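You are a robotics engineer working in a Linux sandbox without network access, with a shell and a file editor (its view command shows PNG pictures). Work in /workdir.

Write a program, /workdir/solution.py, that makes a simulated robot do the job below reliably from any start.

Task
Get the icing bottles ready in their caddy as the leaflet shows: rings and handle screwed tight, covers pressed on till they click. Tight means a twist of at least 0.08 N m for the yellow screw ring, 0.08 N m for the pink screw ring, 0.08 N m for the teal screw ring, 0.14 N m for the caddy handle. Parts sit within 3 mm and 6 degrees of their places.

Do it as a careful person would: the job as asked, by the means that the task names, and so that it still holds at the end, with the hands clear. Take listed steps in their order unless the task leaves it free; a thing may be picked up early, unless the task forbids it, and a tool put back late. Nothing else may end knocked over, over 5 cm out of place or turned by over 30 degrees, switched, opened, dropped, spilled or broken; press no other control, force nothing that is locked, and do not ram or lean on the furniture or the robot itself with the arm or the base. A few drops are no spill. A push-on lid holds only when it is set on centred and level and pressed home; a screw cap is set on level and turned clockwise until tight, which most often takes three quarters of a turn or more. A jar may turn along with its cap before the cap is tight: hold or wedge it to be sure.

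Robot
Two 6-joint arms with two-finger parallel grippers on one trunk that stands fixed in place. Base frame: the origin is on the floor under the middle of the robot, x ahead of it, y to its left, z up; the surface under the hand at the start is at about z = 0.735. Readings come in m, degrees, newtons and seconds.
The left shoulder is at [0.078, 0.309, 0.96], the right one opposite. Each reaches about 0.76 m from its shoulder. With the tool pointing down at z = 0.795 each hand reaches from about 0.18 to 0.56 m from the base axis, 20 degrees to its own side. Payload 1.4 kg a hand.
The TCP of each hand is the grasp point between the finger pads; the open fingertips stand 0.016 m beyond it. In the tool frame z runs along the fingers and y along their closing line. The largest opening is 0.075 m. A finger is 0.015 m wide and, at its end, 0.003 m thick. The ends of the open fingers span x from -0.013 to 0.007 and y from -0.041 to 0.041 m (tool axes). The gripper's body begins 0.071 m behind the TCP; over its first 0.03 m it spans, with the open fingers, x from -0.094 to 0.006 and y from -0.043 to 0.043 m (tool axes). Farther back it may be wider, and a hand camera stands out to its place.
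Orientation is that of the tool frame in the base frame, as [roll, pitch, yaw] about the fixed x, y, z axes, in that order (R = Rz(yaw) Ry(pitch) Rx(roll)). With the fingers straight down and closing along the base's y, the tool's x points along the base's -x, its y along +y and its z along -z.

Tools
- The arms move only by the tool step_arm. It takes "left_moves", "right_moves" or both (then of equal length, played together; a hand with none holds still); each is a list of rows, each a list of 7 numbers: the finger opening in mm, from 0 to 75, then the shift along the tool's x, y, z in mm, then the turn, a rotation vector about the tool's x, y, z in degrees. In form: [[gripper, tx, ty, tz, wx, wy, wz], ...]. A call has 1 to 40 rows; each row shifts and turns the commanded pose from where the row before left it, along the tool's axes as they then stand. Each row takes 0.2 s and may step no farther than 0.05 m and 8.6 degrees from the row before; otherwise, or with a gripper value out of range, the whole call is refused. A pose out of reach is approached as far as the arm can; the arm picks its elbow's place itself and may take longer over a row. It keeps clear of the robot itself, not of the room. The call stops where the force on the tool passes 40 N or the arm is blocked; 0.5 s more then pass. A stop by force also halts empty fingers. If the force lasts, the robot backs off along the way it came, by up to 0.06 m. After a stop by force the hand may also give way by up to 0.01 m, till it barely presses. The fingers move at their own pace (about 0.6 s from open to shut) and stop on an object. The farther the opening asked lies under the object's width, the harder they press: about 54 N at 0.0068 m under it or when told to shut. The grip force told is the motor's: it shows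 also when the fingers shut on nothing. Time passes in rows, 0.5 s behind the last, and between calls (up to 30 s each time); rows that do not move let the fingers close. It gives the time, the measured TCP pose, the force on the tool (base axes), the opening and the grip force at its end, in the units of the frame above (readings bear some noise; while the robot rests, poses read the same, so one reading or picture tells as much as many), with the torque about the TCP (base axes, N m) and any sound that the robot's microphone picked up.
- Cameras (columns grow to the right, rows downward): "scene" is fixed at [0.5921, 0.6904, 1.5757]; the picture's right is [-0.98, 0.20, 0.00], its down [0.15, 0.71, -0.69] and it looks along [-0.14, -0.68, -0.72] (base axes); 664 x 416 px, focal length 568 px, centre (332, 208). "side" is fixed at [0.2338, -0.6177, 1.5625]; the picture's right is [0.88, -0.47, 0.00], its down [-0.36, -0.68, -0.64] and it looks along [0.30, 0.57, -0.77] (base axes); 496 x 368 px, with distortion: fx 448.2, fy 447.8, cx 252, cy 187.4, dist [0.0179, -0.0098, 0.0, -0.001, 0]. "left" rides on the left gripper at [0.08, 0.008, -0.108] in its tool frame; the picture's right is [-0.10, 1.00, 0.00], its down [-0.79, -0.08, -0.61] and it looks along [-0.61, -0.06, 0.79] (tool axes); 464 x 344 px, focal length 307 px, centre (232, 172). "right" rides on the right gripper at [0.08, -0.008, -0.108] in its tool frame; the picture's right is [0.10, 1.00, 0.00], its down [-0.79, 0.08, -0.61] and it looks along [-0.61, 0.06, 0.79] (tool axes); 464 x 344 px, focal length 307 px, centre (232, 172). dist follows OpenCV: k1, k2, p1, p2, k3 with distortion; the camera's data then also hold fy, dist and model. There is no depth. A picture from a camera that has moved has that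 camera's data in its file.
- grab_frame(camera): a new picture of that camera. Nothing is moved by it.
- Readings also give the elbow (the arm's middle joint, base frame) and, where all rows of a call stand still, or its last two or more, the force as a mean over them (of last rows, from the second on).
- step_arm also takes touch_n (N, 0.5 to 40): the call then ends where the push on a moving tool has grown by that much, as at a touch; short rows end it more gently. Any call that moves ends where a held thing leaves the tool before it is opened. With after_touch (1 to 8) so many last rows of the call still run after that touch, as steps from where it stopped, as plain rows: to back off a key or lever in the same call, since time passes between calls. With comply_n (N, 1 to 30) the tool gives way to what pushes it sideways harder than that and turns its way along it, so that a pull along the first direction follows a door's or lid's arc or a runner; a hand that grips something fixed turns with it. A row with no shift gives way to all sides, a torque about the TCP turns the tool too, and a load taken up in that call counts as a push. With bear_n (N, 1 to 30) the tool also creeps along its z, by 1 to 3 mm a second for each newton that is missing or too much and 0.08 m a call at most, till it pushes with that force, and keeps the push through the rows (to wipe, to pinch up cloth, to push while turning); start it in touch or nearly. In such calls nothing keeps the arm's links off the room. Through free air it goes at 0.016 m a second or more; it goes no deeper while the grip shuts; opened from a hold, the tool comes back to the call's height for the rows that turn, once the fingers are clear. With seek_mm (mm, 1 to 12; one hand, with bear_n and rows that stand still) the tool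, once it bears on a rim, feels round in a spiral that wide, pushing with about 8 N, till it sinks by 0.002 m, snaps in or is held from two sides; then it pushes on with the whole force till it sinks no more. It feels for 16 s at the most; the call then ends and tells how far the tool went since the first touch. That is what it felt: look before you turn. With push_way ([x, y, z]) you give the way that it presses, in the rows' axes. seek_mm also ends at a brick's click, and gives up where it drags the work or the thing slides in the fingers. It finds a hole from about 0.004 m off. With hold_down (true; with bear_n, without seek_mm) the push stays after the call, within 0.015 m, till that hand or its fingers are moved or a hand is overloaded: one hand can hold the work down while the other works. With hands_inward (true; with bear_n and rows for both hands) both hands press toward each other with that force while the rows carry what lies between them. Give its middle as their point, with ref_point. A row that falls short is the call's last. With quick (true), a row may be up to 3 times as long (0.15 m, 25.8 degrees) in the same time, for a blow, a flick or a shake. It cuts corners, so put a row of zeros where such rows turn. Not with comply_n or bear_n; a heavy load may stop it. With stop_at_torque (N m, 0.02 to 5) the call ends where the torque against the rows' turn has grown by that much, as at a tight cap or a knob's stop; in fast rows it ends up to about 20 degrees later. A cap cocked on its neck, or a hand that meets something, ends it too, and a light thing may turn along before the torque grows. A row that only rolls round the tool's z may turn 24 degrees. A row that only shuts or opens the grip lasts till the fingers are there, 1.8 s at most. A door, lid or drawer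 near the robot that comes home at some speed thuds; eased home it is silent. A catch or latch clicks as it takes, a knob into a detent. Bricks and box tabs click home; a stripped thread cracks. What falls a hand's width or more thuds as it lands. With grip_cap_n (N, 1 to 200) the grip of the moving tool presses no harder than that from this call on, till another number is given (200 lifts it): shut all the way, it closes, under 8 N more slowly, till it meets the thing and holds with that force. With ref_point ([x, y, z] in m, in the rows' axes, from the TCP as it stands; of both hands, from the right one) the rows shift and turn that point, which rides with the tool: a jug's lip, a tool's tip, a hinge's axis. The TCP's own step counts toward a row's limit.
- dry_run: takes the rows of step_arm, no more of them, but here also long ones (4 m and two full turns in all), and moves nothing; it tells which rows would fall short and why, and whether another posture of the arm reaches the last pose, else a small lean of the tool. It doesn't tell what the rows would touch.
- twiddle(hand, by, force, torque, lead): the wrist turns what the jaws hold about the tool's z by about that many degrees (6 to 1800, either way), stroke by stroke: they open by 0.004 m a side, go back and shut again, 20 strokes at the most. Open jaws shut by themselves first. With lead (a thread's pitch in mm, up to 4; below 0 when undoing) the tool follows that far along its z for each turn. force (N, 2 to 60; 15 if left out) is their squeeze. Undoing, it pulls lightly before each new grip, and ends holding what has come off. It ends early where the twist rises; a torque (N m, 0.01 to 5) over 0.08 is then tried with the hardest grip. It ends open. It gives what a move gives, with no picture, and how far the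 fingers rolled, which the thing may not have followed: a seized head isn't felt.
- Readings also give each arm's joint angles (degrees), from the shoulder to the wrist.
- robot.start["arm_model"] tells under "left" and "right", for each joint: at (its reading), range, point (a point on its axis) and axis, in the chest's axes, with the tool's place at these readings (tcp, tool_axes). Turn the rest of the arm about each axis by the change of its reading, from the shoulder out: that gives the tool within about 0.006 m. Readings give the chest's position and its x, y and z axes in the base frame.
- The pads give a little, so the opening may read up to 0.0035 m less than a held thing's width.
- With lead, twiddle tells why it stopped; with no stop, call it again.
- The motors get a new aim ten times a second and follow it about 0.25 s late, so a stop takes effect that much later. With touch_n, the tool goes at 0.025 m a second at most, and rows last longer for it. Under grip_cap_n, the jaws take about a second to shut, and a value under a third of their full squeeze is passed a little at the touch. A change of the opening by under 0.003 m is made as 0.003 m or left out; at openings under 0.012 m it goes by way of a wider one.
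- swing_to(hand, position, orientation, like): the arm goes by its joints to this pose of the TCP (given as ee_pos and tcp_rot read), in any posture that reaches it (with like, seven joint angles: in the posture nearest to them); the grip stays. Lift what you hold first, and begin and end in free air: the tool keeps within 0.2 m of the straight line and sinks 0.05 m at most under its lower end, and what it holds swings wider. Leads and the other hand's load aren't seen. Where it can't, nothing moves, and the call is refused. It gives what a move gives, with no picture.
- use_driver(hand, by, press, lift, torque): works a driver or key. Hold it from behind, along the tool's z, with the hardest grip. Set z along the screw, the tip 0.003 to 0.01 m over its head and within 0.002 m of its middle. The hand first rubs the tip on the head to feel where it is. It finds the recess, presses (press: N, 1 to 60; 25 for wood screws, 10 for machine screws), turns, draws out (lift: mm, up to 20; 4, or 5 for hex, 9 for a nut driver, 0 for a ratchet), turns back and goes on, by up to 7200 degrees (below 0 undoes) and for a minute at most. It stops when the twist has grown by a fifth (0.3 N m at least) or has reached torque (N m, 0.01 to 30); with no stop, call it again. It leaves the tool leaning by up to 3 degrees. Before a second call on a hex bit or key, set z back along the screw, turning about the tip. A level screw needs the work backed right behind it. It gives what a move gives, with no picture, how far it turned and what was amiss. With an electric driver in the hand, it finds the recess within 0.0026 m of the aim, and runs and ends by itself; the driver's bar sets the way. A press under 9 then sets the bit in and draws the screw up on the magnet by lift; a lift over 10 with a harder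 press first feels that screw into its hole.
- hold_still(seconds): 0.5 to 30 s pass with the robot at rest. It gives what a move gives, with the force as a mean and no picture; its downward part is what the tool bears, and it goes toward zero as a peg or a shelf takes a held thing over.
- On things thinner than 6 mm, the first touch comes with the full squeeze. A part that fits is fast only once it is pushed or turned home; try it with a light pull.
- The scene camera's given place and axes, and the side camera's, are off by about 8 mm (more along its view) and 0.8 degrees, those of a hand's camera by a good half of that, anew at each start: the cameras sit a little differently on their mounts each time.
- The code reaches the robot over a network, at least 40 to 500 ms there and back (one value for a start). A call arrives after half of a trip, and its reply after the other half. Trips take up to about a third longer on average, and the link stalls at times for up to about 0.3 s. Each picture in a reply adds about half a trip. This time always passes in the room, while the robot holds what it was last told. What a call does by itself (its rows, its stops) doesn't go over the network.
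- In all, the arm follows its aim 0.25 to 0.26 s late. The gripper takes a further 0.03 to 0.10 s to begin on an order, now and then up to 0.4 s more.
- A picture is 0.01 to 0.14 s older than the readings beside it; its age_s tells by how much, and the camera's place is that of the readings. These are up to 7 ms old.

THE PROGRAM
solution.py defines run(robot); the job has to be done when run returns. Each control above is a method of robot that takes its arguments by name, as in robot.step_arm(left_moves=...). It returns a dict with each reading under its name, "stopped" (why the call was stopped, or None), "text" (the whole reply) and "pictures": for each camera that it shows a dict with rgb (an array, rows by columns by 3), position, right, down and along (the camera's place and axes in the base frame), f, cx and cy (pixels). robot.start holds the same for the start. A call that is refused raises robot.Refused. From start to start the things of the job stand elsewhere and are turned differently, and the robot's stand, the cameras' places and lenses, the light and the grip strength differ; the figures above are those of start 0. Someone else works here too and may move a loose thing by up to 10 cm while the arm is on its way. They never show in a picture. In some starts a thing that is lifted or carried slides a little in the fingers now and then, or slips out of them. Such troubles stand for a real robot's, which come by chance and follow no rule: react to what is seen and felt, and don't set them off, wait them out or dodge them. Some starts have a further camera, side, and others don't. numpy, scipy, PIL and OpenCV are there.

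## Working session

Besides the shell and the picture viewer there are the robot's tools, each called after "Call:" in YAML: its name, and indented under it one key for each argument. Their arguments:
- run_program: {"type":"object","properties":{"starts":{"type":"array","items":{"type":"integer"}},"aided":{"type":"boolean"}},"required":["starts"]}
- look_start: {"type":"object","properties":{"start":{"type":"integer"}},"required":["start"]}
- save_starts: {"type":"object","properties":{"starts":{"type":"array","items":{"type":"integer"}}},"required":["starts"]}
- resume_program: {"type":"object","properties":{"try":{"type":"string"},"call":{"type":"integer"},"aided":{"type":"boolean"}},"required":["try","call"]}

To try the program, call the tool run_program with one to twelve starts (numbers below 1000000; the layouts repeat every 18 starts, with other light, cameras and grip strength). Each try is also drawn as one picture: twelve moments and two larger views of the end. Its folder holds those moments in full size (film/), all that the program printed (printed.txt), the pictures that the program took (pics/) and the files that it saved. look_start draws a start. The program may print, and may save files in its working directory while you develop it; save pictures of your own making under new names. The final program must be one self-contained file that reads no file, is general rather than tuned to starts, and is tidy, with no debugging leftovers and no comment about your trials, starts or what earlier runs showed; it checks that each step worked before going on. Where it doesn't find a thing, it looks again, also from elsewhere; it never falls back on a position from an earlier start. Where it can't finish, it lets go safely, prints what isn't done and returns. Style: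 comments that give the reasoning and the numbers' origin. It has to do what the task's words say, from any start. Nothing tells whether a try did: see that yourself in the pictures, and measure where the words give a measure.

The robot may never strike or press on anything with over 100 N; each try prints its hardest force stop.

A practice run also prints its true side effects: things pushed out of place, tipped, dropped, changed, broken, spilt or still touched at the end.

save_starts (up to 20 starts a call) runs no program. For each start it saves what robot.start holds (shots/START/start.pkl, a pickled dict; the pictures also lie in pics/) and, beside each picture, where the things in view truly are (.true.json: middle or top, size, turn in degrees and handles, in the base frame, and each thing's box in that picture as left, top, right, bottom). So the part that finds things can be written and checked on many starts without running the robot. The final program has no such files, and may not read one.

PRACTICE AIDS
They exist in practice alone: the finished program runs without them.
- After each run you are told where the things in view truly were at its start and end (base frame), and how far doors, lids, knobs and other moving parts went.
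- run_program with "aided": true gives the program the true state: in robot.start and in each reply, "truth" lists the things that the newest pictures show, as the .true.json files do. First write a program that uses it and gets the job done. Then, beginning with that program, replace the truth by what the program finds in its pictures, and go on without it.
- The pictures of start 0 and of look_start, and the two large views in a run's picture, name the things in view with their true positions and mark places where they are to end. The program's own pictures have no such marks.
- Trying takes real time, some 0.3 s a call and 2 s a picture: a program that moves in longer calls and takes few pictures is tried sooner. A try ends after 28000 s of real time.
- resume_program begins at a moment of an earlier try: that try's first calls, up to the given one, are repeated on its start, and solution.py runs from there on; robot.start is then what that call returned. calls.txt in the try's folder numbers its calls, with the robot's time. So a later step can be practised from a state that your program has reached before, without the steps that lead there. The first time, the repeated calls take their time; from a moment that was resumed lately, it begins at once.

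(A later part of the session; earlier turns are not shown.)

```bash
cd /workdir && cat src/h_plan.py
```

```text
# ---------------------------------------------------------------- choosing how to hold a part

# Grips across each kind: how far along its axis, the part's width there (mm) and the point of the pads.
GRIPS = {
    "bottle": [(62, 44, DEEP), (67, 44, TIP), (70, 44, EDGE)],
    "nozzle": [(12.5, 18, SHALLOW), (8, 18.1, TIP), (15, 17.5, EDGE)],
    "ring": [(11.5, 32.4, SHALLOW), (4.5, 32.4, SHALLOW), (8, 32.4, TIP), (14, 32.4, EDGE)],
    "cover": [(11.5, 24.3, SHALLOW), (5, 24.3, TIP), (17, 23.3, TIP), (23, 20, BRINK)],
    "handle": [(149, 29.8, SHALLOW), (149, 29.8, TIP), (149, 29.8, EDGE), (105, 11.9, SHALLOW), (105, 11.9, TIP),
               (45, 11.9, TIP)],
    "brush": [(56, 11.6, SHALLOW), (78, 11.4, SHALLOW), (58, 11.6, TIP)],
}
# The rests in which a part may be put down on its way, to be taken anew. One that has fallen over far out can often be
# taken only in a grip that won't stand it up, so it has to be laid down nearer first.
WAY_RESTS = {"bottle": (0, 1), "nozzle": (0, 1), "ring": (0, 2), "cover": (0, 1), "handle": (0,), "brush": (1,)}
# Each open finger stands this far off the part: twice what the arm may land off.
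FINGER_GAP = 7 * MM
# Costs are about 1 for an easy pose and 4 for a tight one. Putting a part down on the way costs DETOUR more, and a grip
# that is tight in several ways at once is AWKWARD.
DETOUR, AWKWARD = 2.5, 12
PAD_COSTS = {DEEP: 0, SHALLOW: 0, TIP: 2, EDGE: 14, BRINK: 10}


def about(part, angles):
    """Clockwise turns about the upright through a part's middle."""
    axis = shift(*part.middle)
    return axis @ turn(Z, -np.asarray(angles)) @ inv(axis)


def is_shaky(arm):
    """Whether the pads have a part only by their edges: it was taken so, or it is small and has slid across its axis."""
    slip = arm.load.parent.local[:3, 3] - PADS
    return arm.by_tips or arm.load.kind != "bottle" and norm(np.cross(slip, arm.in_hand[:3, Z])) > 5.5 * MM


def rescue_holds(bottle):
    """Further holds for a fallen bottle, good only for getting it into the open.

    They are nearer to its foot, or on its round neck, where the fingers need less room and may come from any side.
    """
    leans, from_pad = np.arange(-176, 180, 8) * DEG, shift(*np.multiply(TIP, -MM))
    along, lean = grid(np.array([8, 24, 42]) * MM, leans)
    low = shift(0, 0, along) @ leaning(0, lean) @ from_pad
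    low = low[gap_between(carried(low, BODY_BALLS), bottle.balls) > 3 * MM]
    neck = shift(0, 0, 88 * MM) @ leaning(*grid(np.arange(0, 90, 10) * DEG, leans)) @ from_pad
    fingers = carried(neck, finger_balls(23.8 * MM))
    # The neck begins 81 mm over the foot.
    neck = neck[(fingers[..., Z] - fingers[..., 3]).min(1) > 82 * MM]
    return [(pose, 44 * MM, 4, True) for pose in low] + [(pose, 23.8 * MM, 8, True) for pose in neck]


class Holds:
    """Poses of the tool relative to a part, up to a turn about the part's axis, with the part's width between the pads."""

    def __init__(self, part, holder=None):
        holds = [(shift(0, 0, along * MM) @ leaning(0, lean), width * MM, pad)
                 for along, width, pad in GRIPS[part.kind] for lean in np.arange(-180, 180, 4) * DEG]
        if part.kind == "cover":
            # Held by its ends, a cover can be taken with the hand leaning across it.
            holds += [(shift(0, 0, part.length / 2) @ turn(X, math.pi / 2), part.length, pad) for pad in (TIP, BRINK)]
        holds = [(pose @ shift(*np.multiply(pad, -MM)), width, pad) for pose, width, pad in holds]
        holds = [(pose, width, PAD_COSTS[pad], pad in (EDGE, BRINK)) for pose, width, pad in holds
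                 if gap_between(carried(pose, BODY_BALLS), part.balls) > 3 * MM
                 and gap_between(carried(pose, finger_balls(width)), part.balls[part.balls[:, 3] > 0.75 * width]) > 3 * MM]
        if part.fallen:
            holds += rescue_holds(part)
        if holder:
            # A part that is held as planned but for a few millimetres can go where it was planned to.
            planned = inv(shift(*PADS) @ part.local)
            slip = step_of(inv(shift(*PADS)) @ part.parent.local)
            near = norm(slip[:3]) < 6 * MM and norm(slip[3:]) < 12 * DEG
            holds += [(pose, holder.width, cost, is_shaky(holder))
                      for pose, cost in ((planned, 8 if near else 60), (inv(holder.in_hand), 0))]
        self.poses, self.width, self.cost, self.shaky = (np.array(column) for column in zip(*holds))
        self.square = part.kind == "bottle"


def pose_costs(arm, tools, widths, posts, lift):
    """How awkward each tool pose is, with the fingers open round a part; infinite if it can't be had or lifted from."""
    q = arm.chain.ik(tools)
    cost, room = np.full(len(q), np.inf), arm.chain.joint_room(q)
    rows = room > 2 * DEG
    room[rows] = np.minimum(room[rows], arm.chain.joint_room(arm.chain.ik(shift(0, 0, lift) @ tools[rows])) + DEG)
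    for width in set(widths):
        rows = np.nonzero((room > 2 * DEG) & (widths == width))[0]
        bulk, fingers = arm_balls(arm.chain, q[rows]), carried(tools[rows], finger_balls(width + 2 * FINGER_GAP))
        above = (height(bulk) > 2 * MM) & (height(fingers) > 0.5 * MM)
        rows, bulk, fingers = rows[above], bulk[above], fingers[above]
        gap = np.min([gap_to_posts(np.concatenate([bulk, fingers], 1), posts), height(bulk) + 2 * MM,
                      gap_to_posts(bulk, STAND) - 15 * MM], 0)
        lean = np.arccos(np.clip(-tools[rows, Z, Z], -1, 1))
        # Costs rise near things and near the joints' limits, with the hand's lean, and as its closing line slopes.
        cost[rows] = (np.where(gap > 2.5 * MM, 5 / (1 + (gap / (6 * MM)) ** 2), np.inf)
                      + 3 / (1 + (room[rows] / (5 * DEG)) ** 2)
                      + (lean / (45 * DEG)) ** 2 + 8 * tools[rows, Z, Y] ** 2 + arm.aversion(q[rows]))
    return cost


class Grips:
    """Every way in which either arm can hold a part at each of some spots. local is the part's pose at a spot.

    The closing line may slope by 21 degrees, or by 41 in a thorough search, which also goes in finer steps. A square
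    part has only four ways to each hold, so it is always allowed the steeper slope.
    """

    def __init__(self, room, holds, spots, local, posts, lift, allowed=True, thorough=False):
        step, slope = (90, 0.66) if holds.square else (2, 0.66) if thorough else (10, 0.36)
        tools = local @ turn(Z, np.arange(0, 360, step) * DEG) @ holds.poses[:, None]
        from_above = (np.abs(tools[..., Z, Y]) < slope) & (tools[..., Z, Z] < 0.1)
        self.hold, spin = np.nonzero(from_above & np.reshape(allowed, (-1, 1)))
        self.spots, self.tools, self.holds = spots, tools[self.hold, spin], holds
        self.cost = self.costs_at(room, spots, self.tools, posts, lift)

    def costs_at(self, room, spots, tools, posts, lift):
        """The cost for each arm, spot and way, worked out a few thousand at a time to spare memory."""
        shape, widths = (len(spots), len(self.hold)), self.holds.width[self.hold]
        cost = np.zeros((2,) + shape)
        for first in range(0, cost[0].size, 4000):
            spot, way = np.divmod(np.arange(first, min(first + 4000, cost[0].size)), shape[1])
            cost[:, spot, way] = [pose_costs(arm, spots[spot] @ tools[way], widths[way], posts, lift) for arm in room.arms]
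        return cost + self.holds.cost[self.hold] / 2

    def by_hold(self):
        """The least cost for each arm, spot and hold."""
        return np.stack([self.cost[..., self.hold == k].min(-1, initial=np.inf) for k in range(len(self.holds.width))], -1)

    def best(self, arm, hold, spot_costs=0):
        """The cost and the tool pose of the best way for one arm and hold, counting a further cost for each spot."""
        cost = np.where(self.hold == hold, self.cost[arm] + np.reshape(spot_costs, (-1, 1)), np.inf)
        if not cost.size:
            return np.inf, None
        spot, way = np.unravel_index(cost.argmin(), cost.shape)
        return cost[spot, way], self.spots[spot] @ self.tools[way]


def free_spots(room, part, rest):
    """Spots in the open, within easy reach, for a part in one of its rests."""
    local, period = RESTS[part.kind][rest]
    cells = cells_in((0.27, -0.36), (0.63, 0.37), 0.03)
    gap = gap_to_posts(np.column_stack([cells, np.full(len(cells), 0.03)])[:, None], room.posts([part]))
    cells = cells[np.argsort(-gap + 0.02 * norm(cells[:, :2] - (0.42, 0)))[:140]]
    which, yaw = grid(np.arange(len(cells)), np.arange(0, max(period, 1), 15 if period < 360 else 20) * DEG)
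    grip = apply(local, UP * GRIPS[part.kind][0][0] * MM)
    spots = shift(*cells[which].T) @ turn(Z, yaw) @ shift(*-grip[:2])
    balls = carried(spots @ local, part.balls)
    on_map = np.clip((balls[..., :2] - WORK_AREA[0]) / CELL, 0, np.array(room.free_table.shape) - 1)
    i, j = np.moveaxis(on_map.astype(int), -1, 0)
    good = (room.free_table[i, j] > balls[..., 3] + 0.02).all(1) & (gap_to_posts(balls, room.posts([part])) > 0.02)
    # Of many spots a spread-out few will do.
    kept = np.unique(which[good])
    return spots[good & np.isin(which, kept[::math.ceil(len(kept) / 30) or 1])]


def way_stops(room, part, holds, posts):
    """For each rest that a part may be put down in, the grips at the free spots."""
    return {rest: Grips(room, holds, free_spots(room, part, rest), RESTS[part.kind][rest][0], posts, 0.015)
            for rest in WAY_RESTS[part.kind]}


def first_grips(room, part, holds, but=()):
    """The ways to take a part where it is, as if some others weren't there, and its pose once the pads have it."""
    # The hand should come straight down past a bottle's top, and has to draw the brush straight out of its stand.
    lift, posts = {"bottle": 0.055, "brush": 0.04}.get(part.kind, 0.015), room.posts([part, *but])
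    # If there is no other way, the hand comes in slanting, and a small part is taken askew: the pads turn it square.
    searches = [(False, lift, 0), (True, lift, 0), (True, 0.6 * lift, 0), (True, 0.3 * lift, 0)]
    for thorough, lift, skew in searches + [(True, 0.005, skew) for skew in (20, -20, 30, -30) if part.length < 0.04]:
        squared = about(part, skew * DEG) @ part.T
        grips = Grips(room, holds, np.eye(4)[None], squared, posts, lift, thorough=thorough)
        if grips.cost.min(initial=np.inf) < (AWKWARD if thorough else 3):
            break
    return grips, squared


class Plan:
    """The cheapest way from where a part is to its seat, if need be by way of the table; with no seat, into the open.

    For a part that lies free it gives the arm, the tool's pose and the width to grip; for a held part the tool's pose
    at which to let go, and whether that is at the seat (rest is None) or on the table.
    """

    def __init__(self, room, part, seat=None):
        holder = next((arm for arm in room.arms if arm.load is part), None)
        holds = Holds(part, holder)
        self.stack = seat.stack if seat and part.rest is None else []
        # For each arm and hold: the cost of getting it, and the least cost from there on.
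        start, onward = np.full((2, 2, len(holds.width)), np.inf)
        if holder:
            start[room.arms.index(holder), -2:] = 0
        else:
            here, squared = first_grips(room, part, holds, self.stack)
            start = here.by_hold()[:, 0]
        ends = []
        if seat:
            final = seat.grips(room, holds)
            ends, onward = [(final, 0, None)], final.by_hold()[:, 0]
        if (start + onward).min() > DETOUR + 2.5:
            # A part that is left for later must be within reach once the caddy is full, 0.14 m tall and 0.16 m across.
            full = [] if seat else [(*room.parts[0].middle[:2], *room.parts[0].middle[:2], 0.08, TABLE_Z + 0.14)]
            stops = way_stops(room, part, holds, room.posts([part]) + full)
            costs = {rest: stop.by_hold() for rest, stop in stops.items()}
            for _ in range(3):
                # It is best left in its usual rest, in which it can't roll off.
                values = {rest: (cost + (onward[:, None] if seat else 10 * rest)).min((0, 2)) + DETOUR
                          for rest, cost in costs.items()}
                for rest, cost in costs.items():
                    onward = np.minimum(onward, (cost + values[rest][:, None]).min(1, initial=np.inf))
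            ends += [(stops[rest], values[rest], rest) for rest in stops]
        self.cost = (start + onward).min()
        if np.isinf(self.cost):
            raise Trouble(f"no way was found to move the {part.name}")
        index, hold = np.unravel_index((start + onward).argmin(), start.shape)
        self.arm, self.width, self.shaky = room.arms[index], holds.width[hold], holds.shaky[hold]
        _, self.tool, self.rest = min(((*grips.best(index, hold, value), rest) for grips, value, rest in ends),
                                      key=lambda end: end[0])
        self.then = self.tool @ inv(holds.poses[hold])
        if not holder:
            self.tool = here.best(index, hold)[1]
            self.in_hand = inv(self.tool) @ squared


@contextmanager
def as_if_filled(seats):
    """Let plans see these seats' parts in their places for a while."""
    saved = [(seat.part, seat.part.parent, seat.part.local) for seat in seats]
    for seat in seats:
        seat.part.parent, seat.part.local = seat, np.eye(4)
    try:
        yield
    finally:
        for part, parent, local in saved:
            part.parent, part.local = parent, local


def in_the_way(room, seats):
    """The loose parts that can be taken now but hardly when their turn comes, and those that keep the hand from others."""
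    def cost(part, but=()):
        return first_grips(room, part, Holds(part), but)[0].cost.min(initial=np.inf)

    parts = [seat.part for seat in seats]
    loose = [part for part in parts if part.rest is not None and part.kind != "brush"]
    for part in loose:
        with as_if_filled(seats[:parts.index(part)]):
            later = cost(part)
        if later < AWKWARD:
            continue
        if cost(part) < later - 2 * DETOUR:
            yield part
        # The hand and its camera reach about 0.2 m from the fingertips.
        near = [other for other in loose if other is not part and norm(other.middle - part.middle) < 0.2]
        if cost(part, near) < later - 2 * DETOUR:
            yield from sorted(near, key=lambda other: (cost(part, [other]), norm(other.middle - part.middle)))


# For each kind, in mm over the foot of what bears it: where its foot comes to rest when it is set on, the top of what it
# has to be lowered past, and where the close fit begins.
LEVELS = {"bottle": (POCKET_FLOOR, CADDY_TOP, CADDY_TOP), "nozzle": (94, 102, 102), "ring": (92, 127.7, 95),
          "cover": (100.5, 127.7, 108), "handle": (35.4, 42, 42), "brush": (POCKET_FLOOR, CADDY_TOP, CADDY_TOP)}
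# The threads, as felt and seen: the turn from being set on to their end (deg), and how far that draws the part down (mm).
THREADS = {"ring": (1695, 8.6), "handle": (1440, 5.4)}
# About as far as a hand can turn in the grip that it carried the part in.
FIRST_STROKE = 50 * DEG
# The fits leave under 1 mm of play and have no chamfer, and the arm lands up to 3 mm off. So these parts go in tilted (deg),
# with the low edge of the foot (mm from the axis) set back (mm) from the wall that it will be slid against.
LEAD_IN = {"bottle": (9, 26.5, 4.5), "brush": (12, 5.5, 2.5), "nozzle": (10, 8.3, -2.2)}


class Seat(Frame):
    """Where a part belongs, on the caddy or on a bottle. It is lowered into it from depth above; the close fit begins at rim.

    stack is what stands beneath it. turned is how far the part has been screwed on, and pushed how much of that
    was against the thread's end. fast tells that it needs no more screwing or pressing, and done that it has passed the
    last check.
    """

    def __init__(self, part, parent, at=(0, 0), stack=()):
        level, top, rim = np.multiply(LEVELS[part.kind], MM)
        super().__init__(shift(*np.multiply(at, MM), level), parent)
        self.part, self.depth, self.rim, self.stack = part, top - level, rim - level, list(stack)
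        self.thread, self.travel = np.multiply(THREADS.get(part.kind, (0, 0)), (DEG, MM))
        self.turned, self.pushed, self.fast, self.done = 0.0, 0.0, False, False

    @property
    def filled(self):
        return self.part.parent is self

    @property
    def entered(self):
        """Whether the part's foot is well past the rim."""
        foot = (inv(self.T) @ self.part.T)[:3, 3]
        return foot[Z] < self.rim - 4 * MM and norm(foot[:2]) < 7 * MM

    def fill(self):
        """Note the part as set in, within the play of its fit."""
        self.part.attach(self, np.eye(4), 0.6, (0.7, 0.7, 1.5 * (self.part.kind == "bottle")))
        self.turned, self.pushed, self.fast = 0.0, 0.0, not self.thread and self.part.kind != "cover"

    def vacate(self, T):
        """Note the part as loose, and last seen in this pose."""
        self.part.attach(Frame(T), np.eye(4), 1, (2, 2, 0))
        self.done = False

    def leads(self, tools):
        """For tool poses relative to the seat: each way to tilt the part for its entry, and the slide that goes with it."""
        tilt, edge, back = LEAD_IN[self.part.kind]
        # A bottle leads with a corner. Round parts tilt about the closing line, round which they are also least surely known.
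        square = self.part.kind == "bottle"
        angles = np.radians([45, 135, 225, 315] if square else [90, -90])
        ways = turn(Z, np.add.outer(angles, bearing(tools[..., :3, Y]) * (not square)))
        tilted = shift((edge - back) * MM) @ turn(Y, tilt * DEG) @ shift(-edge * MM)
        return ways @ tilted @ inv(ways), ways @ shift(back * MM) @ inv(ways)

    def grips(self, room, holds):
        """The fingers have to stay above the part's foot, and a hand near level can't be lined up by its wrist."""
        fingers = carried(holds.poses, finger_balls(0.02))
        upright = (-holds.poses[:, Z, Z] > (-0.1 if self.part.kind == "handle" else 0.4)) & (np.abs(holds.poses[:, Z, Y]) < 0.2)
        allowed = upright & ((fingers[..., Z] - fingers[..., 3]).min(1) > 0.5 * MM)
        posts, lift = room.posts([self.part] + self.stack), self.depth + 0.01
        grips = Grips(room, holds, self.T[None], np.eye(4), posts, lift, allowed)
        if self.thread:
            # What is screwed on gets its first turn in the same grip, so that the thread has it when the fingers open.
            turned = grips.costs_at(room, self.T @ turn(Z, -FIRST_STROKE * np.array([0.5, 1])), grips.tools, posts, 0)
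            grips.cost = np.maximum(grips.cost, turned.max(1, keepdims=True))
        if self.part.kind in LEAD_IN:
            rim = self.T[None] @ shift(0, 0, self.rim)
            tilted = [grips.costs_at(room, rim, lead @ grips.tools, posts, 0.015) for lead in self.leads(grips.tools)[0]]
            grips.cost = np.maximum(grips.cost, np.min(tilted, 0))
        grips.cost += 12 * holds.shaky[grips.hold]
        return grips


def seats_in_order(parts):
    """The leaflet's steps: bottles, nozzles, rings, covers, handle, brush. Nozzles and covers fit any bottle."""
    kinds = {kind: [part for part in parts if part.kind == kind] for kind in RESTS}
    caddy, bottles = kinds["caddy"][0], {part.colour: part for part in kinds["bottle"]}
    # The far bottle is served first, while nothing yet stands on those before it.
    colours = sorted(bottles, key=lambda colour: -apply(caddy.T, np.r_[POCKETS[colour], 0] * MM)[X])
    seats = [Seat(bottles[colour], caddy, POCKETS[colour]) for colour in colours]
    stacks = [[bottles[colour]] for colour in colours]
    for layer in (kinds["nozzle"], sorted(kinds["ring"], key=lambda ring: colours.index(ring.colour)), kinds["cover"]):
        for part, stack in zip(layer, stacks):
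            seats.append(Seat(part, stack[0], stack=stack))
            stack.append(part)
    return seats + [Seat(kinds["handle"][0], caddy), Seat(kinds["brush"][0], caddy, BRUSH_HOLE)]
```

```bash
cd /workdir && cat src/i_work.py | sed -n 1,330p
```

```text
# ---------------------------------------------------------------- looking at the work

class Lost(Trouble):
    """A part isn't where it was believed to be."""

    def __init__(self, part):
        super().__init__(f"the {part.name} is not where it was")
        self.part = part


# An outline that is in its right place is mostly borne out by 0.25 to 0.7; on the bare table by under 0.1.
BORNE_OUT, REFUTED = 0.17, 0.09
# A bottle's bare spout bears out part of a nozzle's outline, by up to 0.2.
NOZZLE_SEEN = 0.23


def examine(room, pictures, parts, reaches=(12, 8, 5, 3, 2)):
    """Fit parts to pictures. Returns for each how well its outline is borne out, 0 to 1; 0.2 if it is out of sight."""
    pairs = [(pic, part) for part in parts for pic in pictures]
    support = fit(pairs, room.bodies, reaches)
    say_fit(room, pairs, support)
    points = np.reshape([(s.sum(), len(s)) for s in support], (len(parts), -1, 2)).sum(1)
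    return dict(zip(parts, (points[:, 0] + 2) / (points[:, 1] + 10)))


def loosen(arm):
    """Let fits slide and swivel the held part between the pads, from where it is now."""
    arm.load.parent.expect((2.5, 0.3, 2.5), (0.7, 2.5, 0.7))


def find_in_hand(room, arm, pictures, setting=()):
    """Find how the held part sits between the pads, after fitting the hand and the parts of the setting round it.

    It may have slid by more than the edges on it are apart, so its fit is started from several poses.
    """
    part, grip, bodies = arm.load, arm.load.parent, room.bodies
    if arm.width < arm.load_width - 5 * MM:
        raise Lost(part)
    if setting:
        arm.tool.sigma[:3] = 1.5 * MM
        fit([(pic, body) for body in (arm.tool, *setting) for pic in pictures], bodies, (12, 8, 5, 3, 2))
    lever = norm(apply(part.local, part.balls[:, :3])).max() + 0.02
    across, along, swivel = np.eye(6)[[0, 2, 4]] * np.array([[MM], [MM], [MM / lever]])
    steps = [k * way for way in (across, along, swivel) for k in (-8, -4, 4, 8)] + [0 * swivel, -12 * swivel, 12 * swivel]
    if part.length > 0.05:
        # A long part can sink a long way between the pads and still be held.
        steps += [np.r_[-grip.T[Z, :3] * (1, 0, 1) * k * MM, 0, 0, 0] for k in (13, 19, 25)]
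    for scale in (1, 2.5):
        start, tries = grip.local, []
        with held_fast(pic.frame.parent for pic in pictures):
            for step in steps:
                grip.local = start @ nudge(scale * step)
                support = np.concatenate(fit([(pic, part) for pic in pictures], bodies, (8, 5, 3, 2)))
                # Chance edges bear an outline out by about 0.12. Slips are rare, but of any size.
                tries.append(((support - 0.12).sum() - 2 * np.log1p((grip.offset() / grip.sigma) ** 2 / 4).sum(), grip.local))
        grip.local = max(tries, key=lambda entry: entry[0])[1]
        if (np.abs(grip.offset()) > 1.5 * grip.sigma).any():
            loosen(arm)
        support = examine(room, pictures, [part, arm.tool, *setting], (3, 2))
        if support[part] > BORNE_OUT:
            break
    say('  in hand', step_of(inv(shift(*PADS)) @ grip.local) / U6, 'width %.1f' % (arm.width / MM), '%.2f' % support[part])
    return support


def lookouts(room, arm, seat, points, postures, count):
    """One or two postures in which the other hand's camera sees both sides of a part, at some points on its axis.

    They keep clear of the arm in the given postures, and look across the line of sight of its camera and of each other.
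    """
    other, target = arm.partner, points.mean(0)
    other.opening = FULL_OPENING
    q, eyes = room.views(other, target, 120, np.arange(0.18, 0.56, 0.03))
    moves = 0.4 * np.abs(q - other.q).max(1) + 0.7
    seen = apply(inv(other.T @ other.camera.local), target)
    if other.width > 0.07 and (np.abs(seen[:2] * 307 - np.array([0, -45]) * seen[Z]) < 45 * seen[Z]).all():
        q, eyes, moves = np.vstack([q, other.q]), np.vstack([eyes, apply(other.T, other.camera.local[:3, 3])]), np.r_[moves, 0]
    distance, way = norm(eyes - target), unit(eyes - target)
    sides = points[:, None, None] + np.array([-1, 1])[:, None, None] * unit(np.cross(way, UP)) * seat.part.spans[0, 2]
    hiders = [part for part in room.parts[1:] if part not in [seat.part] + seat.stack] + [arm.tool]
    shown = unhidden(np.broadcast_to(eyes, sides.shape).reshape(-1, 3), sides.reshape(-1, 3), hiders, 2 * MM)
    shown = shown.reshape(-1, len(q))
    line = np.concatenate([target + way[:, None] * np.arange(0.035, 0.2, 0.012)[:, None], np.zeros((len(q), 14, 1))], 2)
    behind_arm = ramp(-gap_between(line, arm_balls(arm.chain, arm.q)), -0.015, 0.005)
    # The hand's own camera doesn't see the handle's foot, so there its direction doesn't matter.
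    own = unit(apply(arm.T, arm.camera.local[:3, 3]) - target) * (seat.part.kind != "handle")
    # The best views are near, across the other camera's, about 25 degrees over level, unhidden and soon reached.
    cost = (distance / 0.1 + 3 * (way @ own) ** 2 + 6 * (way[:, Z] - 0.4) ** 2 + 6 * (1 - shown.mean(0)) + 4 * behind_arm
            + moves + other.aversion(q))
    busy, sectors, best = bulk_of(arm, postures, as_read=True).reshape(-1, 4), np.round(bearing(way) / (10 * DEG)), []
    for sector in np.unique(sectors):
        rows = np.nonzero(sectors == sector)[0]
        rows = rows[np.argsort(cost[rows])][:60]
        best += islice((k for k in rows if gap_between(busy, bulk_of(other, q[k], as_read=True)) > room.arm_gap + 6 * MM), 1)
    choices = [(count * cost[k] + 12 * (count - 1), [k]) for k in best]
    if count > 1:
        choices += [(cost[i] + cost[k] + 0.6 / (math.sin(bearing(way[i]) - bearing(way[k])) ** 2 + 0.01), [i, k])
                    for i, k in combinations(best, 2)]
    barred = set()
    for _, chosen in sorted(choices):
        if barred.isdisjoint(chosen):
            barred.update(k for k in chosen if room.route_past(other, q[k]) is None)
        if barred.isdisjoint(chosen):
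            for k in chosen: say('  watch d %.2f angle %.0f az %.0f elev %.0f shown %.2f arm %.1f cost %.1f' % (distance[k], np.arccos(way[k] @ own) / DEG, bearing(way[k]) / DEG, np.arcsin(way[k, Z]) / DEG, shown[:, k].mean(), behind_arm[k], cost[k]))
            return q[chosen]
    raise Trouble("the other hand found no place to watch from")


def look_at_seat(room, arm, seat, views):
    """Fit a part that is at or over its seat, and what bears the seat, to pictures from both hands. Returns the supports."""
    other, caddy, pictures = arm.partner, room.parts[0], []
    for q in in_order(other, views):
        legs = room.route_past(other, q)
        if legs:
            room.follow(other, legs)
        if legs is not None:
            pictures.append(other.snap())
    pictures.append(arm.snap())
    caddy.parent.expect((1, 1, 0.2), (0, 0, 0.6))
    setting = [caddy] + seat.stack
    held = arm.load is seat.part
    support = find_in_hand(room, arm, pictures, setting) if held else examine(room, pictures, [seat.part] + setting)
    if support[caddy] < REFUTED:
        raise Lost(caddy)
    return support


def inspect(room, seat, arm=None):
    """Check from two sides, in doubt from more, that a part sits in its seat. One that doesn't is noted as loose."""
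    part = seat.part
    # The other hand watches, so it has to be an empty one.
    arm = arm or min(room.arms, key=lambda arm: (not arm.load, norm(arm.T[:3, 3] - part.middle)))
    meant, play = shift(*part.local[:2, 3], -seat.travel) if seat.thread and seat.fast else part.local, part.sigma
    points = apply(part.T, UP * part.length * np.array([[0.5], [0.7], [0.9]]))
    # Rings and covers hide much of what tells them from the things beneath, and one that came fast is surely there.
    least = {"bottle": BORNE_OUT, "nozzle": NOZZLE_SEEN, "brush": BORNE_OUT}.get(part.kind, 0 if seat.fast else REFUTED)
    for count in (1, 2):
        views = lookouts(room, arm, seat, points, arm.q[None], count)
        part.local = meant
        part.expect(3, (4, 4, 4 * (part.kind == "bottle")))
        try:
            support, seen = look_at_seat(room, arm, seat, views)[part], part.T
        finally:
            off = step_of(inv(meant) @ part.local)
            part.local, part.prior, part.sigma = meant, meant, play
        say('  final', off / U6, '%.2f' % support, tstr(arm.robot, part, True))
        # These limits are the task's 3 mm and 6 degrees plus the fit's own error; a part that is in can't be off by so much.
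        if support >= least and off[Z] < 4 * MM and norm(off[:2]) < 4 * MM and norm(off[3:]) < 9 * DEG:
            return
        arm.partner.bad_goals.append(views[0])
    if support < least or not seat.thread and part.kind != "cover":
        seat.vacate(seen)
        raise Lost(part) if support < least else Trouble(f"the {part.name} sits askew")
    if seat.thread and seat.turned < seat.thread - 200 * DEG and seat.fast:
        seat.pushed, seat.fast = 0.0, False
        raise Trouble(f"the {part.name} stopped short of its thread's end")


def borne_by(part, base):
    """Whether a part is the base or sits on it, directly or by way of others."""
    return part is base or isinstance(part, Frame) and borne_by(part.parent, base)


def find_again(room, part):
    """Look for a part near where it last was, then all over the table, in any way that it may rest."""
    last, caddy = part.middle, room.parts[0]
    for arm in room.arms:
        if arm.load:
            room.travel(arm, room.home(arm))
    riders = [other for other in room.parts if borne_by(other, part)]
    others = [other for other in room.parts if other not in riders and all(other is not arm.load for arm in room.arms)]
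    # Until it is found it may stand anywhere within the 10 cm by which things get moved.
    room.doubts = [(*last[:2], *last[:2], 0.1 + part.width / 2, top_of(riders))]
    # What stands where another part or a fixture is known to be isn't it. But the brush's own stand is a fixture.
    known = [post for other in others if other is not caddy for post in other.posts] + room.fixtures * (part.kind != "brush")
    # A small part may have fallen onto the caddy.
    grounds, pictures = [None] + [caddy] * bool(part.length < 0.04 and norm(last - caddy.middle) < 0.25), []
    # Each round has its area, its number of pictures and how clear a find must be. A middling one may yet be bettered.
    rounds = (last - 0.13, last + 0.13, 4, 1.3), (last - 0.16, last + 0.16, 4, 1.15), (*SEARCH_AREA, 14, 1)
    for low, high, count, need in rounds:
        pictures += look_over(room, cells_in(low, high, 0.03), count, [pic.eye for pic in pictures])
        with held_fast(pic.frame.parent for pic in pictures):
            found = [entry for ground in grounds
                     for entry in candidates(pictures, part.kind, part.colour, others, range(len(RESTS[part.kind])), ground)]
        say('  find', part.name, [('%.2f' % s, p.rest, p.middle / MM) for s, p in sorted(found, key=lambda e: -e[0])[:4]], tstr(room.arms[0].robot, part))
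        # A find far off has to be a clear one, and so has one on the caddy, where no bare table round it vouches for it.
        found = [(score - 0.15 * ramp(norm(find.middle - last), 0.15, 0.3) - 0.1 * (find.parent.T[Z, 3] > TABLE_Z + 0.02), find)
                 for score, find in found if gap_to_posts(np.r_[find.middle[:2], TABLE_Z, 0][None], known) > 3 * MM]
        score, find = max(found, key=lambda entry: entry[0], default=(0, None))
        if score > need * ENOUGH[part.kind]:
            room.doubts, part.fresh, spot = [], True, find.parent.local
            if part.kind == "caddy":
                # With bottles in it the caddy looks much the same after a third of a turn.
                angle = bearing((inv(part.parent.local) @ spot)[:3, X])
                spot = spot @ turn(Z, wrap(angle, 120 * DEG) - angle)
            return part.lay(spot, find.rest)
    raise Lost(part)


# ---------------------------------------------------------------- taking and leaving parts

# The grip (N) for carrying and for setting in. Small round parts creep out of a hard grip, so it is kept light until they
# have to be steered against something. The handle and a fallen bottle are carried level by one end, which takes the hardest.
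HARDEST = 50
SQUEEZE = {"bottle": (30, 30), "nozzle": (12, 20), "ring": (12, 25), "cover": (12, 25), "handle": (HARDEST, HARDEST),
           "brush": (12, 25)}


def above(arm, T, distance):
    """The postures from a tool pose straight up."""
    return raised(arm.chain, arm.chain.ik(T), T[Z, 3] + distance)


def rise(arm, distance):
    """Lift the hand straight up."""
    path = raised(arm.chain, arm.q, arm.T[Z, 3] + distance)
    return len(path) > 1 and arm.drive(paced(arm.chain, path, 0.5))


def top_of(parts):
    return max((post[5] for part in parts for post in part.posts), default=TABLE_Z)


def reach_for(room, arm, part, tool, width, stack=()):
    """Bring the open fingers round a part from above, correcting the aim by pictures. Returns the aim in the part's frame."""
    hold = inv(part.T) @ tool
    arm.opening = min(width + 2 * FINGER_GAP, FULL_OPENING)
    clear = top_of([part, *stack]) - TABLE_Z - height(carried(tool, finger_balls(arm.opening)))
    path = above(arm, tool, clear + 0.018)
    room.make_way(arm, path)
    room.travel(arm, path[-1])
    part.shade()
    # The aim is put right while the fingertips are still over the part, and once more when they are beside it.
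    for look, level in enumerate((max(clear + 3 * MM, 8 * MM), 8 * MM, None)):
        if part.rest is not None:
            part.parent.expect((2, 2, 0.3), part.parent.sigma[3:] / DEG)
        support = examine(room, [arm.snap()], [part, *stack], (6, 4, 2) if look else (12, 8, 5, 3, 2))[part]
        # What was found only just now, or sits in the caddy, gets the benefit of the doubt.
        if support < (REFUTED if look or part.rest is None or part.fresh else BORNE_OUT):
            raise Lost(part)
        if level and not arm.go(shift(0, 0, level) @ part.T @ hold, 0.4, learn=True) and arm.stopped:
            raise Trouble(f"the hand was stopped on its way to the {part.name}: {arm.stopped}")
    part.fresh = False
    # The shoulder now and then sticks or jumps by some millimetres; what it did wrong is allowed for the next time.
    for slack in np.array([3.2, 3.8, 4.5]) * MM:
        arm.line_up(part.T @ hold, PADS, 1.2 * MM)
        arm.drop(shift(0, 0, -MM) @ part.T @ hold, PADS, learn=True)
        miss = apply(part.T @ hold, PADS) - apply(arm.T, PADS)
        say('  at', miss / MM, arm.force)
        if norm(miss[:2]) < slack + MM and abs(miss[Z]) < (8 * MM if part.kind == "bottle" and not part.fallen else slack):
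            return hold
    raise Trouble(f"the fingers did not get round the {part.name}")


def grip(arm, width, squeeze):
    """Shut the fingers, and tell whether they met something of this width. The pads give by up to 3.5 mm."""
    arm.set_fingers(0, grip_cap_n=squeeze)
    if squeeze > 24 or abs(arm.width - width + MM) > 2 * MM: say('  grip width %.1f of %.1f force %.1f' % (arm.width / MM, width / MM, arm.reply[arm.hand + '_grip_force']))
    return abs(arm.width - width + MM) < 3.5 * MM


def pick_up(room, part, plan):
    """Take a part as planned, lift it, and see how it sits between the pads."""
    arm = plan.arm
    say('pick', part.name, arm.hand, 'lean %.0f cost %.1f rest %s' % (np.arccos(-plan.tool[Z, Z]) / DEG, plan.cost, plan.rest))
    hold = reach_for(room, arm, part, plan.tool, plan.width, plan.stack)
    if not grip(arm, plan.width, HARDEST if part.fallen else SQUEEZE[part.kind][0]):
        raise Lost(part)
    # The pads centre the part and square it up; it keeps only its offset in their plane.
    pads = shift(*PADS)
    offset = step_of(inv(arm.T @ pads) @ part.T @ hold @ pads) * (1, 0, 1, 0, 1, 0)
    part.attach(Frame(pads @ nudge(offset), arm.tool), inv(pads) @ plan.in_hand)
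    arm.load, arm.load_width, arm.by_tips = part, arm.width, plan.shaky
    loosen(arm)
    rise(arm, 0.05)
    find_in_hand(room, arm, [arm.snap()])


def open_fingers(arm):
    arm.set_fingers(min(FULL_OPENING, arm.width + 2 * FINGER_GAP))


def withdraw(arm, parts):
    """Lift the open fingers clear of the parts."""
    rise(arm, top_of(parts) - arm.T[Z, 3] + 0.035)


def put_down(room, arm, plan):
    """Set the held part on the table as planned, let go, and check that it has stayed there."""
    part = arm.load
    room.travel(arm, above(arm, plan.tool, 0.018)[-1])
    find_in_hand(room, arm, [arm.snap()])
    goal = plan.then @ inv(arm.in_hand)
    arm.go([shift(0, 0, 6 * MM) @ goal, shift(0, 0, -3 * MM) @ goal], 0.15)
    say('  put down', step_of(part.T @ inv(plan.then))[3:] / DEG, (part.T - plan.then)[:3, 3] / MM, arm.force)
    lies = RESTS[part.kind][plan.rest][0][X, Z] > 0.5
    part.lay(shift(*part.T[:2, 3], TABLE_Z) @ turn(Z, bearing(part.T[:3, Z if lies else X])), plan.rest)
    arm.load = None
    open_fingers(arm)
    withdraw(arm, [part])
    if examine(room, [arm.snap()], [part])[part] < REFUTED:
        raise Lost(part)


def next_aside(room, seats):
    """The part to move into the open next, with its plan, or None. Two moves of a part are all that can help."""
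    for arm in room.arms:
        if arm.load:
            return None if arm.load is seats[0].part else (arm.load, Plan(room, arm.load))
    for part in in_the_way(room, seats):
        if room.moved.count(part) < 2:
            with suppress(Trouble):
                return part, Plan(room, part)
    return None


def make_room(room, seats):
    """Move into the open whatever is in the way. A part that is held out of its turn goes there too."""
    for part, plan in iter(lambda: next_aside(room, seats), None):
        say('  aside', part.name, part.middle / MM, plan.then[:3, 3] / MM)
        if plan.arm.load:
            room.moved.append(part)
            put_down(room, plan.arm, plan)
        else:
            pick_up(room, part, plan)


def fetch(room, seat):
    """Take a part, by way of the table if need be, until it is held in a way that suits its seat."""
    for _ in range(10):
```

```bash
cd /workdir && cat w9.py && cat src/f_find.py && cat n3.py && cat n2.py && cat src/exp14.py
```

```text
from r3 import *
room=room_of(sys.argv[1])
seats=seats_in_order(room.parts)
for s in seats[:5]: s.fill()
seat=seats[5]; p=seat.part
print('caddy',room.parts[0].middle, [np.round(f,2) for f in room.fixtures][:3], len(room.fixtures))
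for xy in [(0.713,0.14),(0.68,0.14),(0.64,0.14)]:
  for yaw in (-15,30,75,165):
    p.lay(shift(*xy,TABLE_Z)@turn(Z,yaw*DEG)@shift(-0.017),1)
    t=time.time(); H=Holds(p); g,sq=first_grips(room,p,H); c=g.by_hold()[:,0]; out='first %.1f'%c.min()
    for rests in ((0,),(0,1)):
        WAY_RESTS['nozzle']=rests
        try: P=Plan(room,p,seat); out+=' | %.1f lean %.0f shaky %s'%(P.cost,np.arccos(-P.tool[2,2])/DEG,P.shaky)
        except Trouble: out+=' | FAIL'
    print(xy,yaw,out,'%.0fs'%(time.time()-t),flush=True)
# ---------------------------------------------------------------- finding parts in pictures

# The corners of the part of the table that the arms can reach.
WORK_AREA = np.array([(0.12, -0.62), (0.86, 0.62)])


def shows(pic, look, uv):
    """0 to 1: how much the picture has of a look at some pixels."""
    return pick(pic.map(look), uv) / 255 * ((uv > 0) & (uv < pic.size - 1)).all(-1)


def marks_seen(pic, part, poses):
    """For each of many poses, 0 to 1: how well the picture bears out the part's marks."""
    return np.mean([shows(pic, look, pic.project(apply(poses, points))[0]).mean(1) for look, points in part.marks], 0)


def patches(pic, part, rest, level):
    """Places on a level where a patch in the picture has the colour and about the size of the part."""
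    look, points = part.marks[0]
    points = apply(RESTS[part.kind][rest][0], points)
    size = norm(points[:, None] - points).max()
    mask = cv2.morphologyEx((pic.map(look) > 128).astype(np.uint8), cv2.MORPH_CLOSE, np.ones((3, 3)))
    _, _, stats, centres = cv2.connectedComponentsWithStats(mask)
    places = pic.on_level(centres, level + points[:, Z].mean())
    depth = pic.project(places)[1]
    span = stats[:, 2:4].max(1) * depth / pic.f / size
    good = ((stats[:, 4] >= 5) & (depth < 0.65) & (span > 0.35) & (span < 2.2)
            & (places[:, :2] > WORK_AREA[0]).all(1) & (places[:, :2] < WORK_AREA[1]).all(1))
    return places[good][in_sight(pic, places[good], pic.hiders)]


def guesses(pictures, part, rest, place, level):
    """The few spots near a place where the part's marks fit best, each turned in a clearly different way."""
    local, period = RESTS[part.kind][rest]
    points = apply(local, part.marks[0][1])
    centre = points.mean(0)
    far = max(norm((apply(local, marks) - centre)[:, :2]).max() for _, marks in part.marks)
    steps = np.linspace(-1, 1, 11) * (0.006 + 0.15 * norm(points - centre).max())
    x, y, yaw = grid(place[X] + steps, place[Y] + steps, np.arange(0, period * DEG + 1e-6, min(15 * DEG, 0.005 / far)))
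    spots = shift(x, y, level) @ turn(Z, yaw) @ shift(*-centre[:2])
    score = np.mean([marks_seen(pic, part, spots @ local) for pic in pictures], 0)
    enough, period = max(0.35, score.max() - 0.12), max(period, 1) * DEG
    for _ in range(4):
        best = score.argmax()
        if score[best] >= enough:
            yield spots[best]
        score = score * (np.abs(wrap(yaw - yaw[best], period)) > period / 9)


def proof(pic, part, support, others):
    """0 to 1: how well a picture agrees with the part's outline and with each of its marks, and shows bare ground round it."""
    P, N, _ = outline(pic, part, others)
    if len(P) < 16:
        return 0.0
    uv, depth = pic.project(apply(part.T, P))
    beyond = uv + N * np.maximum(4, 4 * MM * pic.f / depth)[:, None]
    level = part.parent.T[Z, 3]
    bare = in_sight(pic, pic.on_level(beyond, level), [part] + list(others) + pic.hiders)
    # The brush's stand and the caddy are of a darker wood than the table.
    looks = ["table", "glare"] + ["brown"] * bool(part.kind == "brush" or level > TABLE_Z + 0.02)
    ground = np.max([shows(pic, look, beyond) for look in looks], 0)
    around = (ground[bare].sum() + 1) / (bare.sum() + 2)
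    marks = [shows(pic, look, pic.project(apply(part.T, points))[0]).mean() + 0.05 for look, points in part.marks]
    return (support.mean() * np.prod(marks) ** (1 / len(marks))) ** 0.5 * around


def stands_free(pictures, part, others):
    """0 to 1: whether the pictures together show bare table all round a part, as they don't round a bit of a big thing."""
    line = np.vstack([lathe([(radius + 7 * MM, TABLE_Z)], 24, (x, y)) for x, y, _, radius in carried(part.T, part.balls)])
    posts = [post for each in [part] + list(others) for post in each.posts]
    line = line[gap_to_posts(np.column_stack([line, 0 * line[:, X]])[:, None], posts) > 6 * MM]
    bare = np.max([shows(pic, "table", pic.project(line)[0]) for pic in pictures], 0)
    return min(1, (bare.sum() + 1) / (0.9 * len(bare) + 1)) ** 2


def candidates(pictures, kind, colour, others, rests=(0,), caddy=None):
    """Every distinct thing on the table, or else on the caddy, that might be such a part, as (proof, part), the best first."""
    found = []
    level, beneath = (TABLE_Z + CADDY_TOP * MM, [caddy]) if caddy else (TABLE_Z, [])
    for rest in rests:
        probe = Part(kind, colour, rest)
        seen = [(pic, place) for pic in pictures for place in patches(pic, probe, rest, level)
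                if [other for other in others if covers(other, place)] == beneath]
        seen.sort(key=lambda entry: norm(entry[0].eye - entry[1]))
        while seen:
            same = [norm(place - seen[0][1]) < 0.012 + 0.1 * probe.width for _, place in seen]
            group = [entry for entry, near in zip(seen, same) if near][:3]
            seen = [entry for entry, near in zip(seen, same) if not near]
            for spot in guesses([pic for pic, _ in group], probe, rest, np.mean([place for _, place in group], 0), level):
                part = Part(kind, colour, rest).lay(spot, rest)
                fit([(pic, part) for pic, _ in group], others, (6, 3))
                views = [pic for pic in pictures if in_sight(pic, apply(part.T, part.marks[0][1]), pic.hiders).mean() > 0.5]
                pairs = [(pic, part) for pic in sorted(views, key=lambda pic: norm(pic.eye - part.middle))[:6]]
                proofs = [proof(pic, part, support, others) for (pic, _), support in zip(pairs, fit(pairs, others, (3,)))]
                exempt = caddy or not views or kind in ("caddy", "bottle", "brush")
                free = 1 if exempt else stands_free(views, part, others)
                found.append((free * np.mean(sorted(proofs)[-2:] or 0), part))
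    distinct = []
    for score, part in sorted(found, key=lambda entry: -entry[0]):
        if all(norm(part.middle - old.middle) > 0.018 for _, old in distinct):
            distinct.append((score, part))
    return distinct


def covers(part, place):
    """Whether a place lies within the part's footprint. The brush's includes the near end of its stand."""
    stand = 34 * MM * (part.kind == "brush" and part.rest == 0)
    return gap_to_posts(np.array([[place[X], place[Y], TABLE_Z, 0]]), part.posts) < stand


from n2 import *
import time
def sets():
    for run,ck,n0,n1 in [('033_start582',1,175,250),('033_start583',1,180,270),('033_start583',1,590,680),('033_start585',1,178,250),('033_start587',1,178,250)]:
        room,pics=pics_of(run,ck,n0,n1); pics=[p for p in pics if p.hiders[0].shape and np.abs(p.eye[2])>0.9 and any(t['name']=='piping nozzle' for t in p.truth) or p.eye[2]>0.95]
        T=[t for p in pics for t in p.truth if t['name']=='piping nozzle' and t['tilt']>90]
        c=np.median([t['centre'] for t in T],0)
        first=next(i for i,p in enumerate(pics) if any(t['name']=='piping nozzle' and t['tilt']>90 and norm(c-t['centre'])<0.003 for t in p.truth))
        yield run,room,pics[first+1:],c
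if __name__=='__main__':
  for k,(run,room,pics,c) in enumerate(sets()):
    if k%2!=int(sys.argv[1]): continue
    part=room.seats[1].part; others=[p for p in room.parts if p is not part]; caddy=room.parts[0]
    known=[post for o in others if o is not caddy for post in o.posts]+room.fixtures
    for n in (4,8,22):
        P=pics[:n]; t=time.time()
        with held_fast(p.frame.parent for p in P):
            F=[e for g in (None,caddy) for e in candidates(P,'nozzle',None,others,(0,1),g)]
        true=[(s,p) for s,p in F if norm(p.middle-c)<0.02]; false=[(s,p) for s,p in F if norm(p.middle-c)>=0.02]
        gap=lambda p:gap_to_posts(np.r_[p.middle[:2],TABLE_Z,0][None],known)
        print(run[-3:],len(P),'TRUE',['%.2f r%d err %.1f az %.0f'%(s,p.rest,norm(p.middle-c)/MM,bearing(p.T[:3,2])/DEG) for s,p in true],'FALSE',['%.2f r%d z%.0f gap %.0f'%(s,p.rest,p.middle[2]/MM,gap(p)/MM) for s,p in sorted(false,key=lambda e:-e[0]) if gap(p)>0][:4],'%.0fs'%(time.time()-t),flush=True)
from r2 import *
def pics_of(run,ck,n0,n1):
    room=undump(glob.glob(f'runs/{run}/ck{ck:02d}_*')[0]); out=[]
    for x in load(run):
        if x[0]=='grab_frame' and n0<=x[2]['n']<=n1:
            arm=room.arms[x[1]['camera']=='right']; arm.load=None; r=with_rgb(run,x[2])
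            if last is None: continue
            arm.play[:]=0; arm.take_in(last,np.eye(4))
            pic=Picture(r['pictures'][arm.hand],Rider(arm.camera,arm.tool),[arm.tool],arm.gain); pic.truth=r['truth']; pic.n=r['n']; out.append(pic)
        elif x[0] not in('note','refused') and 'left_ee_pos' in x[2]: last=x[2]
    return room,out
if __name__=='__main__':
    ims=[]
    for run in ('033_start582','033_start583','033_start585','033_start587'):
        room,pics=pics_of(run,1,175,330); k=0
        for pic in pics:
            for t in pic.truth:
                if t['name']=='piping nozzle' and t['tilt']>90 and t['centre'][2]<0.745 and k<12:
                    uv,d=pic.project(np.array(t['centre'])); 
                    if not in_sight(pic,np.array([t['centre']]),pic.hiders)[0]: continue
                    w=0.04*307/d; M=np.array([[1,0,-(uv[0]-w)],[0,1,-(uv[1]-w)]])*55/w
                    f=lambda im:cv2.warpAffine(im,M,(110,110),flags=cv2.INTER_CUBIC)[::-1,::-1]
                    ims.append(np.vstack([f(pic.rgb),np.dstack([f(pic.map('grey')),f(pic.map('spot')),f(pic.map('table'))//3])])); k+=1
        ims+=[np.zeros((220,110,3),'uint8')]*(12-k)
    mont(ims,12,'tmp/m.png')
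_START=int(_os.getcwd().split('start')[-1]) if 'start' in _os.getcwd() else 1
_rng=np.random.default_rng(_START); _once=[]
_sio=seats_in_order
def seats_in_order(parts):
    s=_sio(parts)
    return [s[0],s[3]]
_recover=recover
def recover(room,seats,trouble):
    if room.arms[0].robot.last['time_s']>900: raise RuntimeError('exp time out')
    _recover(room,seats,trouble)
_insert=insert
def insert(room,seat,plan):
    if seat.part.kind=='nozzle' and not _once:
        n=seat.part; arm=plan.arm; best=None; _once.append(1); c=room.parts[0]
        for k in range(8000):
            a=(_rng.random()*2-1)*1.0; r=0.3+0.3*_rng.random() if _START%2 or k>4000 else 0.54+0.06*_rng.random()
            p=np.array([0.078+r*np.cos(a),-0.309*arm.side+r*np.sin(a),TABLE_Z+0.035])
            if p[0]>0.66 or p[0]<0.28 or abs(p[1])>0.36 or gap_to_posts(np.array([[p[0],p[1],TABLE_Z,0.0]]),room.posts())<0.045: continue
            T=shift(*p)@turn(Z,_rng.random()*2*np.pi)@turn(Y,(50+40*_rng.random())*DEG)@turn(Z,_rng.random()*2*np.pi)@inv(arm.in_hand)
            if pose_costs(arm,T[None],np.array([0.018]),room.posts(),0.02)[0]<12: best=T; break
        room.travel(arm,arm.joints_for(best)); open_fingers(arm); arm.robot.hold_still(seconds=1); rise(arm,0.1); arm.snap()
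        say('  DISPLACED',tstr(arm.robot,n,True)); n.parent.local=shift(0,0,0.1)@n.parent.local if 0 else n.parent.local
        arm.load=None; n.lay(shift(*p[:2],TABLE_Z),0)
        raise Lost(n)
    _insert(room,seat,plan)
```

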